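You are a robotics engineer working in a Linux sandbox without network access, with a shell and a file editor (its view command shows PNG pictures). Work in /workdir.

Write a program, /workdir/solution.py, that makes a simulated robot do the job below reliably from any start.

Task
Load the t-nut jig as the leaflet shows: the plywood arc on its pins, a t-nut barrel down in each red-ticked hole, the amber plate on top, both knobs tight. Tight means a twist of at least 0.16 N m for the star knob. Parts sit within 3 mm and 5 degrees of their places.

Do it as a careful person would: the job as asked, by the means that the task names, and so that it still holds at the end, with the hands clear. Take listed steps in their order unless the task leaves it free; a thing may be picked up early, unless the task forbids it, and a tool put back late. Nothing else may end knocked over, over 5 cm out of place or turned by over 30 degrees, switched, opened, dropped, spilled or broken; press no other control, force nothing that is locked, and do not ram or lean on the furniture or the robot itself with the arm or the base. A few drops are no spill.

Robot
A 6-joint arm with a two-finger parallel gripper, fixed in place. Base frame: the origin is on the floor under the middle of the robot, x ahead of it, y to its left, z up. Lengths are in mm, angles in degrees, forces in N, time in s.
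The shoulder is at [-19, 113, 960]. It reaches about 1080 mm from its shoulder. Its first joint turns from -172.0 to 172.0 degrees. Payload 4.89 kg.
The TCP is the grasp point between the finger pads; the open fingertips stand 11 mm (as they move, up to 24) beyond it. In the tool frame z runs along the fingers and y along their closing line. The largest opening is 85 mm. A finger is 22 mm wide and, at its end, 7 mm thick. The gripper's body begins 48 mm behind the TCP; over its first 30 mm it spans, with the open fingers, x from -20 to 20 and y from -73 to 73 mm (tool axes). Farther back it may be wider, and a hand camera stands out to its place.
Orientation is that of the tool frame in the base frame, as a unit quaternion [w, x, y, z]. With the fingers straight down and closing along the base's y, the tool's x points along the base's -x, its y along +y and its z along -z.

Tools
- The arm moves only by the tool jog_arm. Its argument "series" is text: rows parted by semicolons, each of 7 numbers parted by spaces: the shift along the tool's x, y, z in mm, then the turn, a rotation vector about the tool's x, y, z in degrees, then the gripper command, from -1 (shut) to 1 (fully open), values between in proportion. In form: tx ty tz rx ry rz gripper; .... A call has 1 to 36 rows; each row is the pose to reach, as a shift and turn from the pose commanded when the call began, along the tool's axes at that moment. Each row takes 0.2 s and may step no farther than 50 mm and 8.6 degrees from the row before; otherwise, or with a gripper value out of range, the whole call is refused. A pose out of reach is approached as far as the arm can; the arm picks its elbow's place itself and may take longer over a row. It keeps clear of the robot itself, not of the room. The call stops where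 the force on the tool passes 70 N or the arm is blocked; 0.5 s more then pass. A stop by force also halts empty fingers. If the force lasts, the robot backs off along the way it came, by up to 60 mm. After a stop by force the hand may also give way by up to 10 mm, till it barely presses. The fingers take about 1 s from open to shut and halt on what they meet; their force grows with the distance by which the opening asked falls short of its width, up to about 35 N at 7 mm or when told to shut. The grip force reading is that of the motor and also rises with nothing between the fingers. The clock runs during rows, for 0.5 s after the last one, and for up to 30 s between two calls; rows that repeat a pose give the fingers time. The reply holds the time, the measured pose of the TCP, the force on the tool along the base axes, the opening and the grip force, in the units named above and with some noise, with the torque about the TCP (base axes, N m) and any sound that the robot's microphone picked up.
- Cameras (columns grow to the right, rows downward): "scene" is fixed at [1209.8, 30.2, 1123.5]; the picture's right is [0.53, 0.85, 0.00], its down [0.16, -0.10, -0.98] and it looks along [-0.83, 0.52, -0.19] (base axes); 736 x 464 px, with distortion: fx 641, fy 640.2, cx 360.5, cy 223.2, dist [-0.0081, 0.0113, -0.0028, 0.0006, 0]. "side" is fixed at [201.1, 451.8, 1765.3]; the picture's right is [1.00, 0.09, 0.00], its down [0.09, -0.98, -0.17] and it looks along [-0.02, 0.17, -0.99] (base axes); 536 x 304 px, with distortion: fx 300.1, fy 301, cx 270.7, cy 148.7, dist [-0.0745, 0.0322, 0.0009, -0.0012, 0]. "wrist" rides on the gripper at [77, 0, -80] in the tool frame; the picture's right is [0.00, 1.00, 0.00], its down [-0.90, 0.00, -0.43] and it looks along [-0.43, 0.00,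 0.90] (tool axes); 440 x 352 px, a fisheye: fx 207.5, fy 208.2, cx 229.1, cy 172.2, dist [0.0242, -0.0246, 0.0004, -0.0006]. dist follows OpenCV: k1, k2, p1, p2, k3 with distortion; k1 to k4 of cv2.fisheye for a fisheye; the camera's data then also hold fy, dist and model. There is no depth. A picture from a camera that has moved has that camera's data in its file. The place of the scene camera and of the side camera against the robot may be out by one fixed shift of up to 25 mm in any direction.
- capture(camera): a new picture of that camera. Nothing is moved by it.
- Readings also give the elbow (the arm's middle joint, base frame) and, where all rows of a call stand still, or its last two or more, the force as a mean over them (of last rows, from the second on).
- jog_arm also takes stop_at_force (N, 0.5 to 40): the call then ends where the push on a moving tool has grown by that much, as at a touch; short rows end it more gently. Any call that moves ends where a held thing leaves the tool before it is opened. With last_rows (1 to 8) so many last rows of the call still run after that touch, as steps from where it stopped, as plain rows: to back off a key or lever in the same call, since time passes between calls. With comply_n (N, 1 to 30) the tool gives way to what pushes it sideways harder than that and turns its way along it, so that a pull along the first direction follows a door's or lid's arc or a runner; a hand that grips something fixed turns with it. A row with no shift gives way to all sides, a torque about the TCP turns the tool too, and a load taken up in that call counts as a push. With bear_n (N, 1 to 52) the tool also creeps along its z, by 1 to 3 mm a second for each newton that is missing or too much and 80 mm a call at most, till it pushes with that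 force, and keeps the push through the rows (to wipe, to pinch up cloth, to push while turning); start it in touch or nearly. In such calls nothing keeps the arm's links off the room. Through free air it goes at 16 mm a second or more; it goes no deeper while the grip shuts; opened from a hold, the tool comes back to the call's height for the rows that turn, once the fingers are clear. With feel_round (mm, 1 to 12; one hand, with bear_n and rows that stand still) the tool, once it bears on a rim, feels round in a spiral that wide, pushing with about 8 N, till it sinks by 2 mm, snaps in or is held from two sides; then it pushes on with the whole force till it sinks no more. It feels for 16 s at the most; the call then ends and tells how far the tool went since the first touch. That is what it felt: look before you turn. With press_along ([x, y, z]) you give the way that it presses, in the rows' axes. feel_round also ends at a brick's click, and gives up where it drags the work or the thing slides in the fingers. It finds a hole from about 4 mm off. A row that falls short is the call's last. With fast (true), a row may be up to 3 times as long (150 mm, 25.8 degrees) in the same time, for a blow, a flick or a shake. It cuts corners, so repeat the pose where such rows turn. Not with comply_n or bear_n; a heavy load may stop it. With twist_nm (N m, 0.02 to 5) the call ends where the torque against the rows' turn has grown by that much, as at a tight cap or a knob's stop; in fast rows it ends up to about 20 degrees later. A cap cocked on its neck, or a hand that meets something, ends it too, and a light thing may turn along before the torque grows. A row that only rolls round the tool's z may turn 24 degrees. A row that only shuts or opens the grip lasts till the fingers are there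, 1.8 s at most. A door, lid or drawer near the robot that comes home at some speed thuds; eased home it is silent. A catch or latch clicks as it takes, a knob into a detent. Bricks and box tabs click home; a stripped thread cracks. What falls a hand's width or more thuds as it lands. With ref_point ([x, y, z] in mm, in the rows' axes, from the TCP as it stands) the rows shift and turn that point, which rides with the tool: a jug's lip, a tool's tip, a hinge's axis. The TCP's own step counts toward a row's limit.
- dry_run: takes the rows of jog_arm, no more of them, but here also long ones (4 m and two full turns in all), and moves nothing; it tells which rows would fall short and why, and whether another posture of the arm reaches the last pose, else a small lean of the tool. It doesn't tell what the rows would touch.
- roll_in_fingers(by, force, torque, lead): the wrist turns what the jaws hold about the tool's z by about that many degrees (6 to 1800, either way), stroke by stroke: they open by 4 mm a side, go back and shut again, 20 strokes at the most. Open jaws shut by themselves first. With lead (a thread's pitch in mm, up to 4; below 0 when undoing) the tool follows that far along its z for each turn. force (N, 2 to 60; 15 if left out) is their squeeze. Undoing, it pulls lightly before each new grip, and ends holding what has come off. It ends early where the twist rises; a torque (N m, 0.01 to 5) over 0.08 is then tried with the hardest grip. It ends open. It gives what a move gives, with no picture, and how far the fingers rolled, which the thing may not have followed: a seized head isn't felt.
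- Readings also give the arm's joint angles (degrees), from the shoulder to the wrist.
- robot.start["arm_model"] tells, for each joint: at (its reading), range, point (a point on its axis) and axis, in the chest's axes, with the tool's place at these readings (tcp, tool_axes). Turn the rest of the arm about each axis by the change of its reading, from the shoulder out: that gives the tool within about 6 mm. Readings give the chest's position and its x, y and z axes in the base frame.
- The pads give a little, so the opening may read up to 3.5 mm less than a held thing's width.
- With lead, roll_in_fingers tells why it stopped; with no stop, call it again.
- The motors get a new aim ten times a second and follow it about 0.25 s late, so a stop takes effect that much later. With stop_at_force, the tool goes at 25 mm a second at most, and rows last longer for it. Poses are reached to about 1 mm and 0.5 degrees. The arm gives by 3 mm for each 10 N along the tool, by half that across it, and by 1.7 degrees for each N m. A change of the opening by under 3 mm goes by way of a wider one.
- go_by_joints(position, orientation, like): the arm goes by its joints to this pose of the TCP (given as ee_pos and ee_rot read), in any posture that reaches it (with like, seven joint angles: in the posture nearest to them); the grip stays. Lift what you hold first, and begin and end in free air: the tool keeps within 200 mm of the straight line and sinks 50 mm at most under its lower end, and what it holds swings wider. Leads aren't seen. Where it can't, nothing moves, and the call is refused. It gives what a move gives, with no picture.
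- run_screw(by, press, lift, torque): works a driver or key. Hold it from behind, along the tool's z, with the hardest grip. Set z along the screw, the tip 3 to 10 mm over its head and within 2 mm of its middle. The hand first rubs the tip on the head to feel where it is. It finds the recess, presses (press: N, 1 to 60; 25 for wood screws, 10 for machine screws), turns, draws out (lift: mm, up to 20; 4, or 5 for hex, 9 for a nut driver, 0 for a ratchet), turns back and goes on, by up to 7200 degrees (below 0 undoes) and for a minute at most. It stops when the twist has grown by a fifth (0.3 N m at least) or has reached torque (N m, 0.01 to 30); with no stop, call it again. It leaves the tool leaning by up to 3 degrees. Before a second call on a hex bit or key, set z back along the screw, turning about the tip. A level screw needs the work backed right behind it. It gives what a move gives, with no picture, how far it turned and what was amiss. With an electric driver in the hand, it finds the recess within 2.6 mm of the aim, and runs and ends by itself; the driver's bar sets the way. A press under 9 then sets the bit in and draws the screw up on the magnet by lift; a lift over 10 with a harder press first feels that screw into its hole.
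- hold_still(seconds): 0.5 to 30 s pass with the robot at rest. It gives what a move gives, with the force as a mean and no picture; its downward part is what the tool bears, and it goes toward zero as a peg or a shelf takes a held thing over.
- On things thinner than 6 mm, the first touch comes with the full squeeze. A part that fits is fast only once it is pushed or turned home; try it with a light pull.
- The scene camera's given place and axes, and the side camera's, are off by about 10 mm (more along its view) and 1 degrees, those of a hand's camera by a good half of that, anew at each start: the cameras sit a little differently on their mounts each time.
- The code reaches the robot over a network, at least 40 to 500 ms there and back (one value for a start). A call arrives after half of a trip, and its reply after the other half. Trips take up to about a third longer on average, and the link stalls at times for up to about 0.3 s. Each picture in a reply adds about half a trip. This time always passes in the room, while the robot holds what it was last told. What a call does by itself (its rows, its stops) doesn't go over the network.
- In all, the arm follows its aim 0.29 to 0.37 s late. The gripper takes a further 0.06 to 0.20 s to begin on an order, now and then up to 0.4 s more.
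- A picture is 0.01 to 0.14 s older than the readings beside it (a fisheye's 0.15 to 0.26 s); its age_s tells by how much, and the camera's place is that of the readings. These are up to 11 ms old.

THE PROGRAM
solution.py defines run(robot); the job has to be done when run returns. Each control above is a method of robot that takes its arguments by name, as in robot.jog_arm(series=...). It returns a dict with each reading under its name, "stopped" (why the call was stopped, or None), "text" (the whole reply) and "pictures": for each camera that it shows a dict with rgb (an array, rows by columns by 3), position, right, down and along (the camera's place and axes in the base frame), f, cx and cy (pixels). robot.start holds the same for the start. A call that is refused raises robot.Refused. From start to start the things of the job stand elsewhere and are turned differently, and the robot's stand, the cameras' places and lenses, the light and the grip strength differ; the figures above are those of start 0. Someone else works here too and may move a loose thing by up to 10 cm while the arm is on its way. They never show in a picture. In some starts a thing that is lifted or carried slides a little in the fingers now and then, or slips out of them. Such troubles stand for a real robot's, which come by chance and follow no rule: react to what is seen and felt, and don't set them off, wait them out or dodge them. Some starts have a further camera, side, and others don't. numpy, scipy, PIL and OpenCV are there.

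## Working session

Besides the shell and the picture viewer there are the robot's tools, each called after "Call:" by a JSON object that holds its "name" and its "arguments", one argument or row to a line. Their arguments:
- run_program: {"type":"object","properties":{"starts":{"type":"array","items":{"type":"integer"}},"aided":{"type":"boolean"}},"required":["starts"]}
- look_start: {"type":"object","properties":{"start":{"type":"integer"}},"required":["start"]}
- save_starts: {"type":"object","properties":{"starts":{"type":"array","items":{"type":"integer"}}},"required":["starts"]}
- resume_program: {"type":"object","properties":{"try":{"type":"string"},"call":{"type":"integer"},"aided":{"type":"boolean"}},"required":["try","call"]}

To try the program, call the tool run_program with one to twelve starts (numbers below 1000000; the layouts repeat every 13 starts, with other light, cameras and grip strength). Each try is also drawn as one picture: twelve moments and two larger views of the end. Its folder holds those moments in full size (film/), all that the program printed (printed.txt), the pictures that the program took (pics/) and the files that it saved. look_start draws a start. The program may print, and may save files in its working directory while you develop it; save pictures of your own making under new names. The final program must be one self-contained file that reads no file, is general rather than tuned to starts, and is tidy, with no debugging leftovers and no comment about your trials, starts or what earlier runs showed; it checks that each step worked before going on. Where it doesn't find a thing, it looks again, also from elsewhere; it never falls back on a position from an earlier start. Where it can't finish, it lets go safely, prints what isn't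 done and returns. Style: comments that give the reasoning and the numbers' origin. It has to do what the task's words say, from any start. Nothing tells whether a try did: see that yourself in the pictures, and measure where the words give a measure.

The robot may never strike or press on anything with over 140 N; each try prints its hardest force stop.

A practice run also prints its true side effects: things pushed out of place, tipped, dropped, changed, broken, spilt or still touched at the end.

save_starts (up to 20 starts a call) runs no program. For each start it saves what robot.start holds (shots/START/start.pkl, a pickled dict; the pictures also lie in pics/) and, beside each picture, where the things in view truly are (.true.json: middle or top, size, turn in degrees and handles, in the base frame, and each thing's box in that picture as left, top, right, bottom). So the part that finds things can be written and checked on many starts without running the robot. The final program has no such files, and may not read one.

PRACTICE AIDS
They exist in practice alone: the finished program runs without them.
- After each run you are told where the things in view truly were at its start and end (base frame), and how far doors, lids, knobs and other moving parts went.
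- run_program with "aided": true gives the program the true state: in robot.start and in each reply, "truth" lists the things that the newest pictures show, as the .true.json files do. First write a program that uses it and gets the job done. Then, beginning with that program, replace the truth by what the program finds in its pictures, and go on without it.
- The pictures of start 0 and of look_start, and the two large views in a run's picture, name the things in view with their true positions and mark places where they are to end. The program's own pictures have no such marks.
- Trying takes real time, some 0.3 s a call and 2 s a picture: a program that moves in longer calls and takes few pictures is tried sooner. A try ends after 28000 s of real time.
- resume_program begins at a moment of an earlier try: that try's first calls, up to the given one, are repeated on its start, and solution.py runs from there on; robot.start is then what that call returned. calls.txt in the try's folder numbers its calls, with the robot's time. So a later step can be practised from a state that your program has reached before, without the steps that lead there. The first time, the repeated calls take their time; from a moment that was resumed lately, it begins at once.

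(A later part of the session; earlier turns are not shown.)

View /tmp/ends.png

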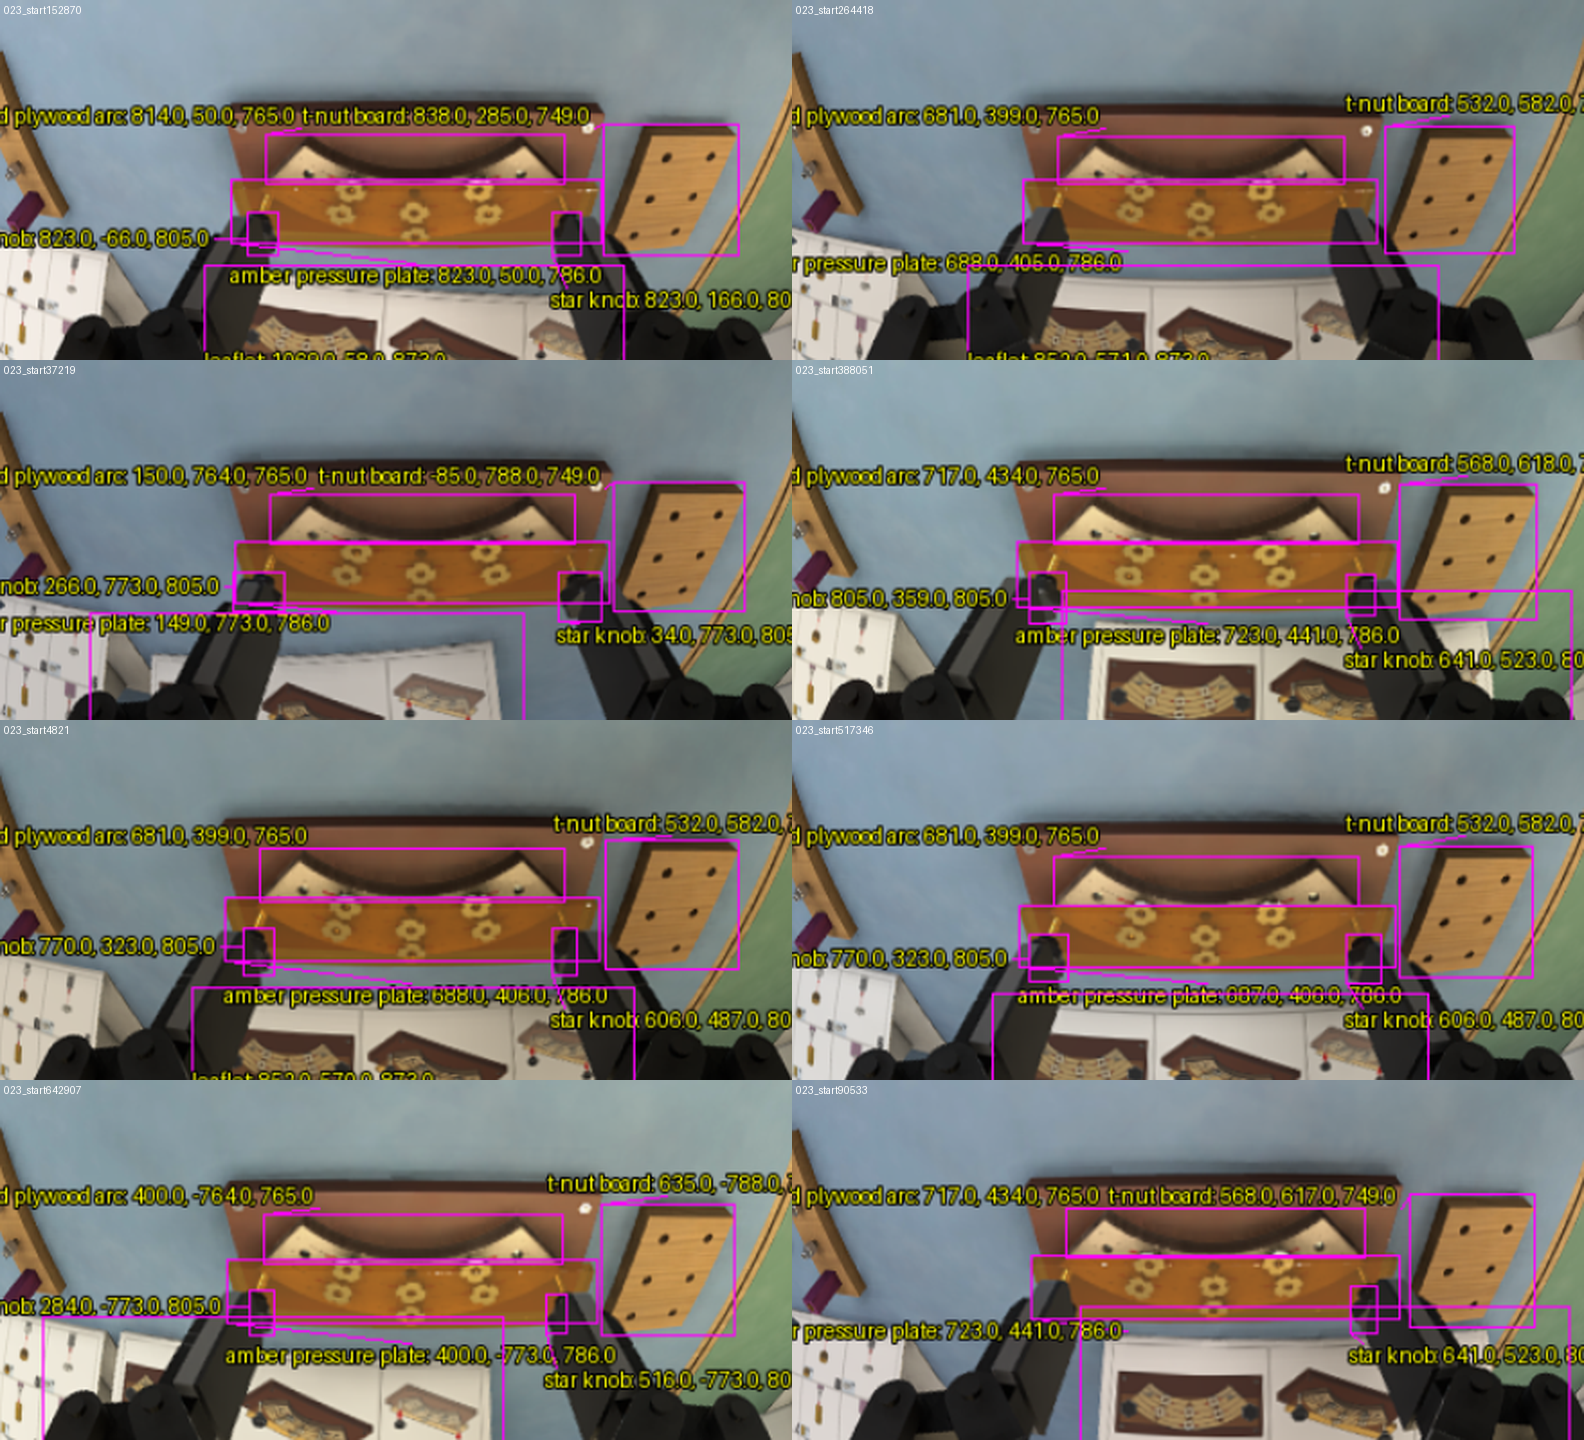

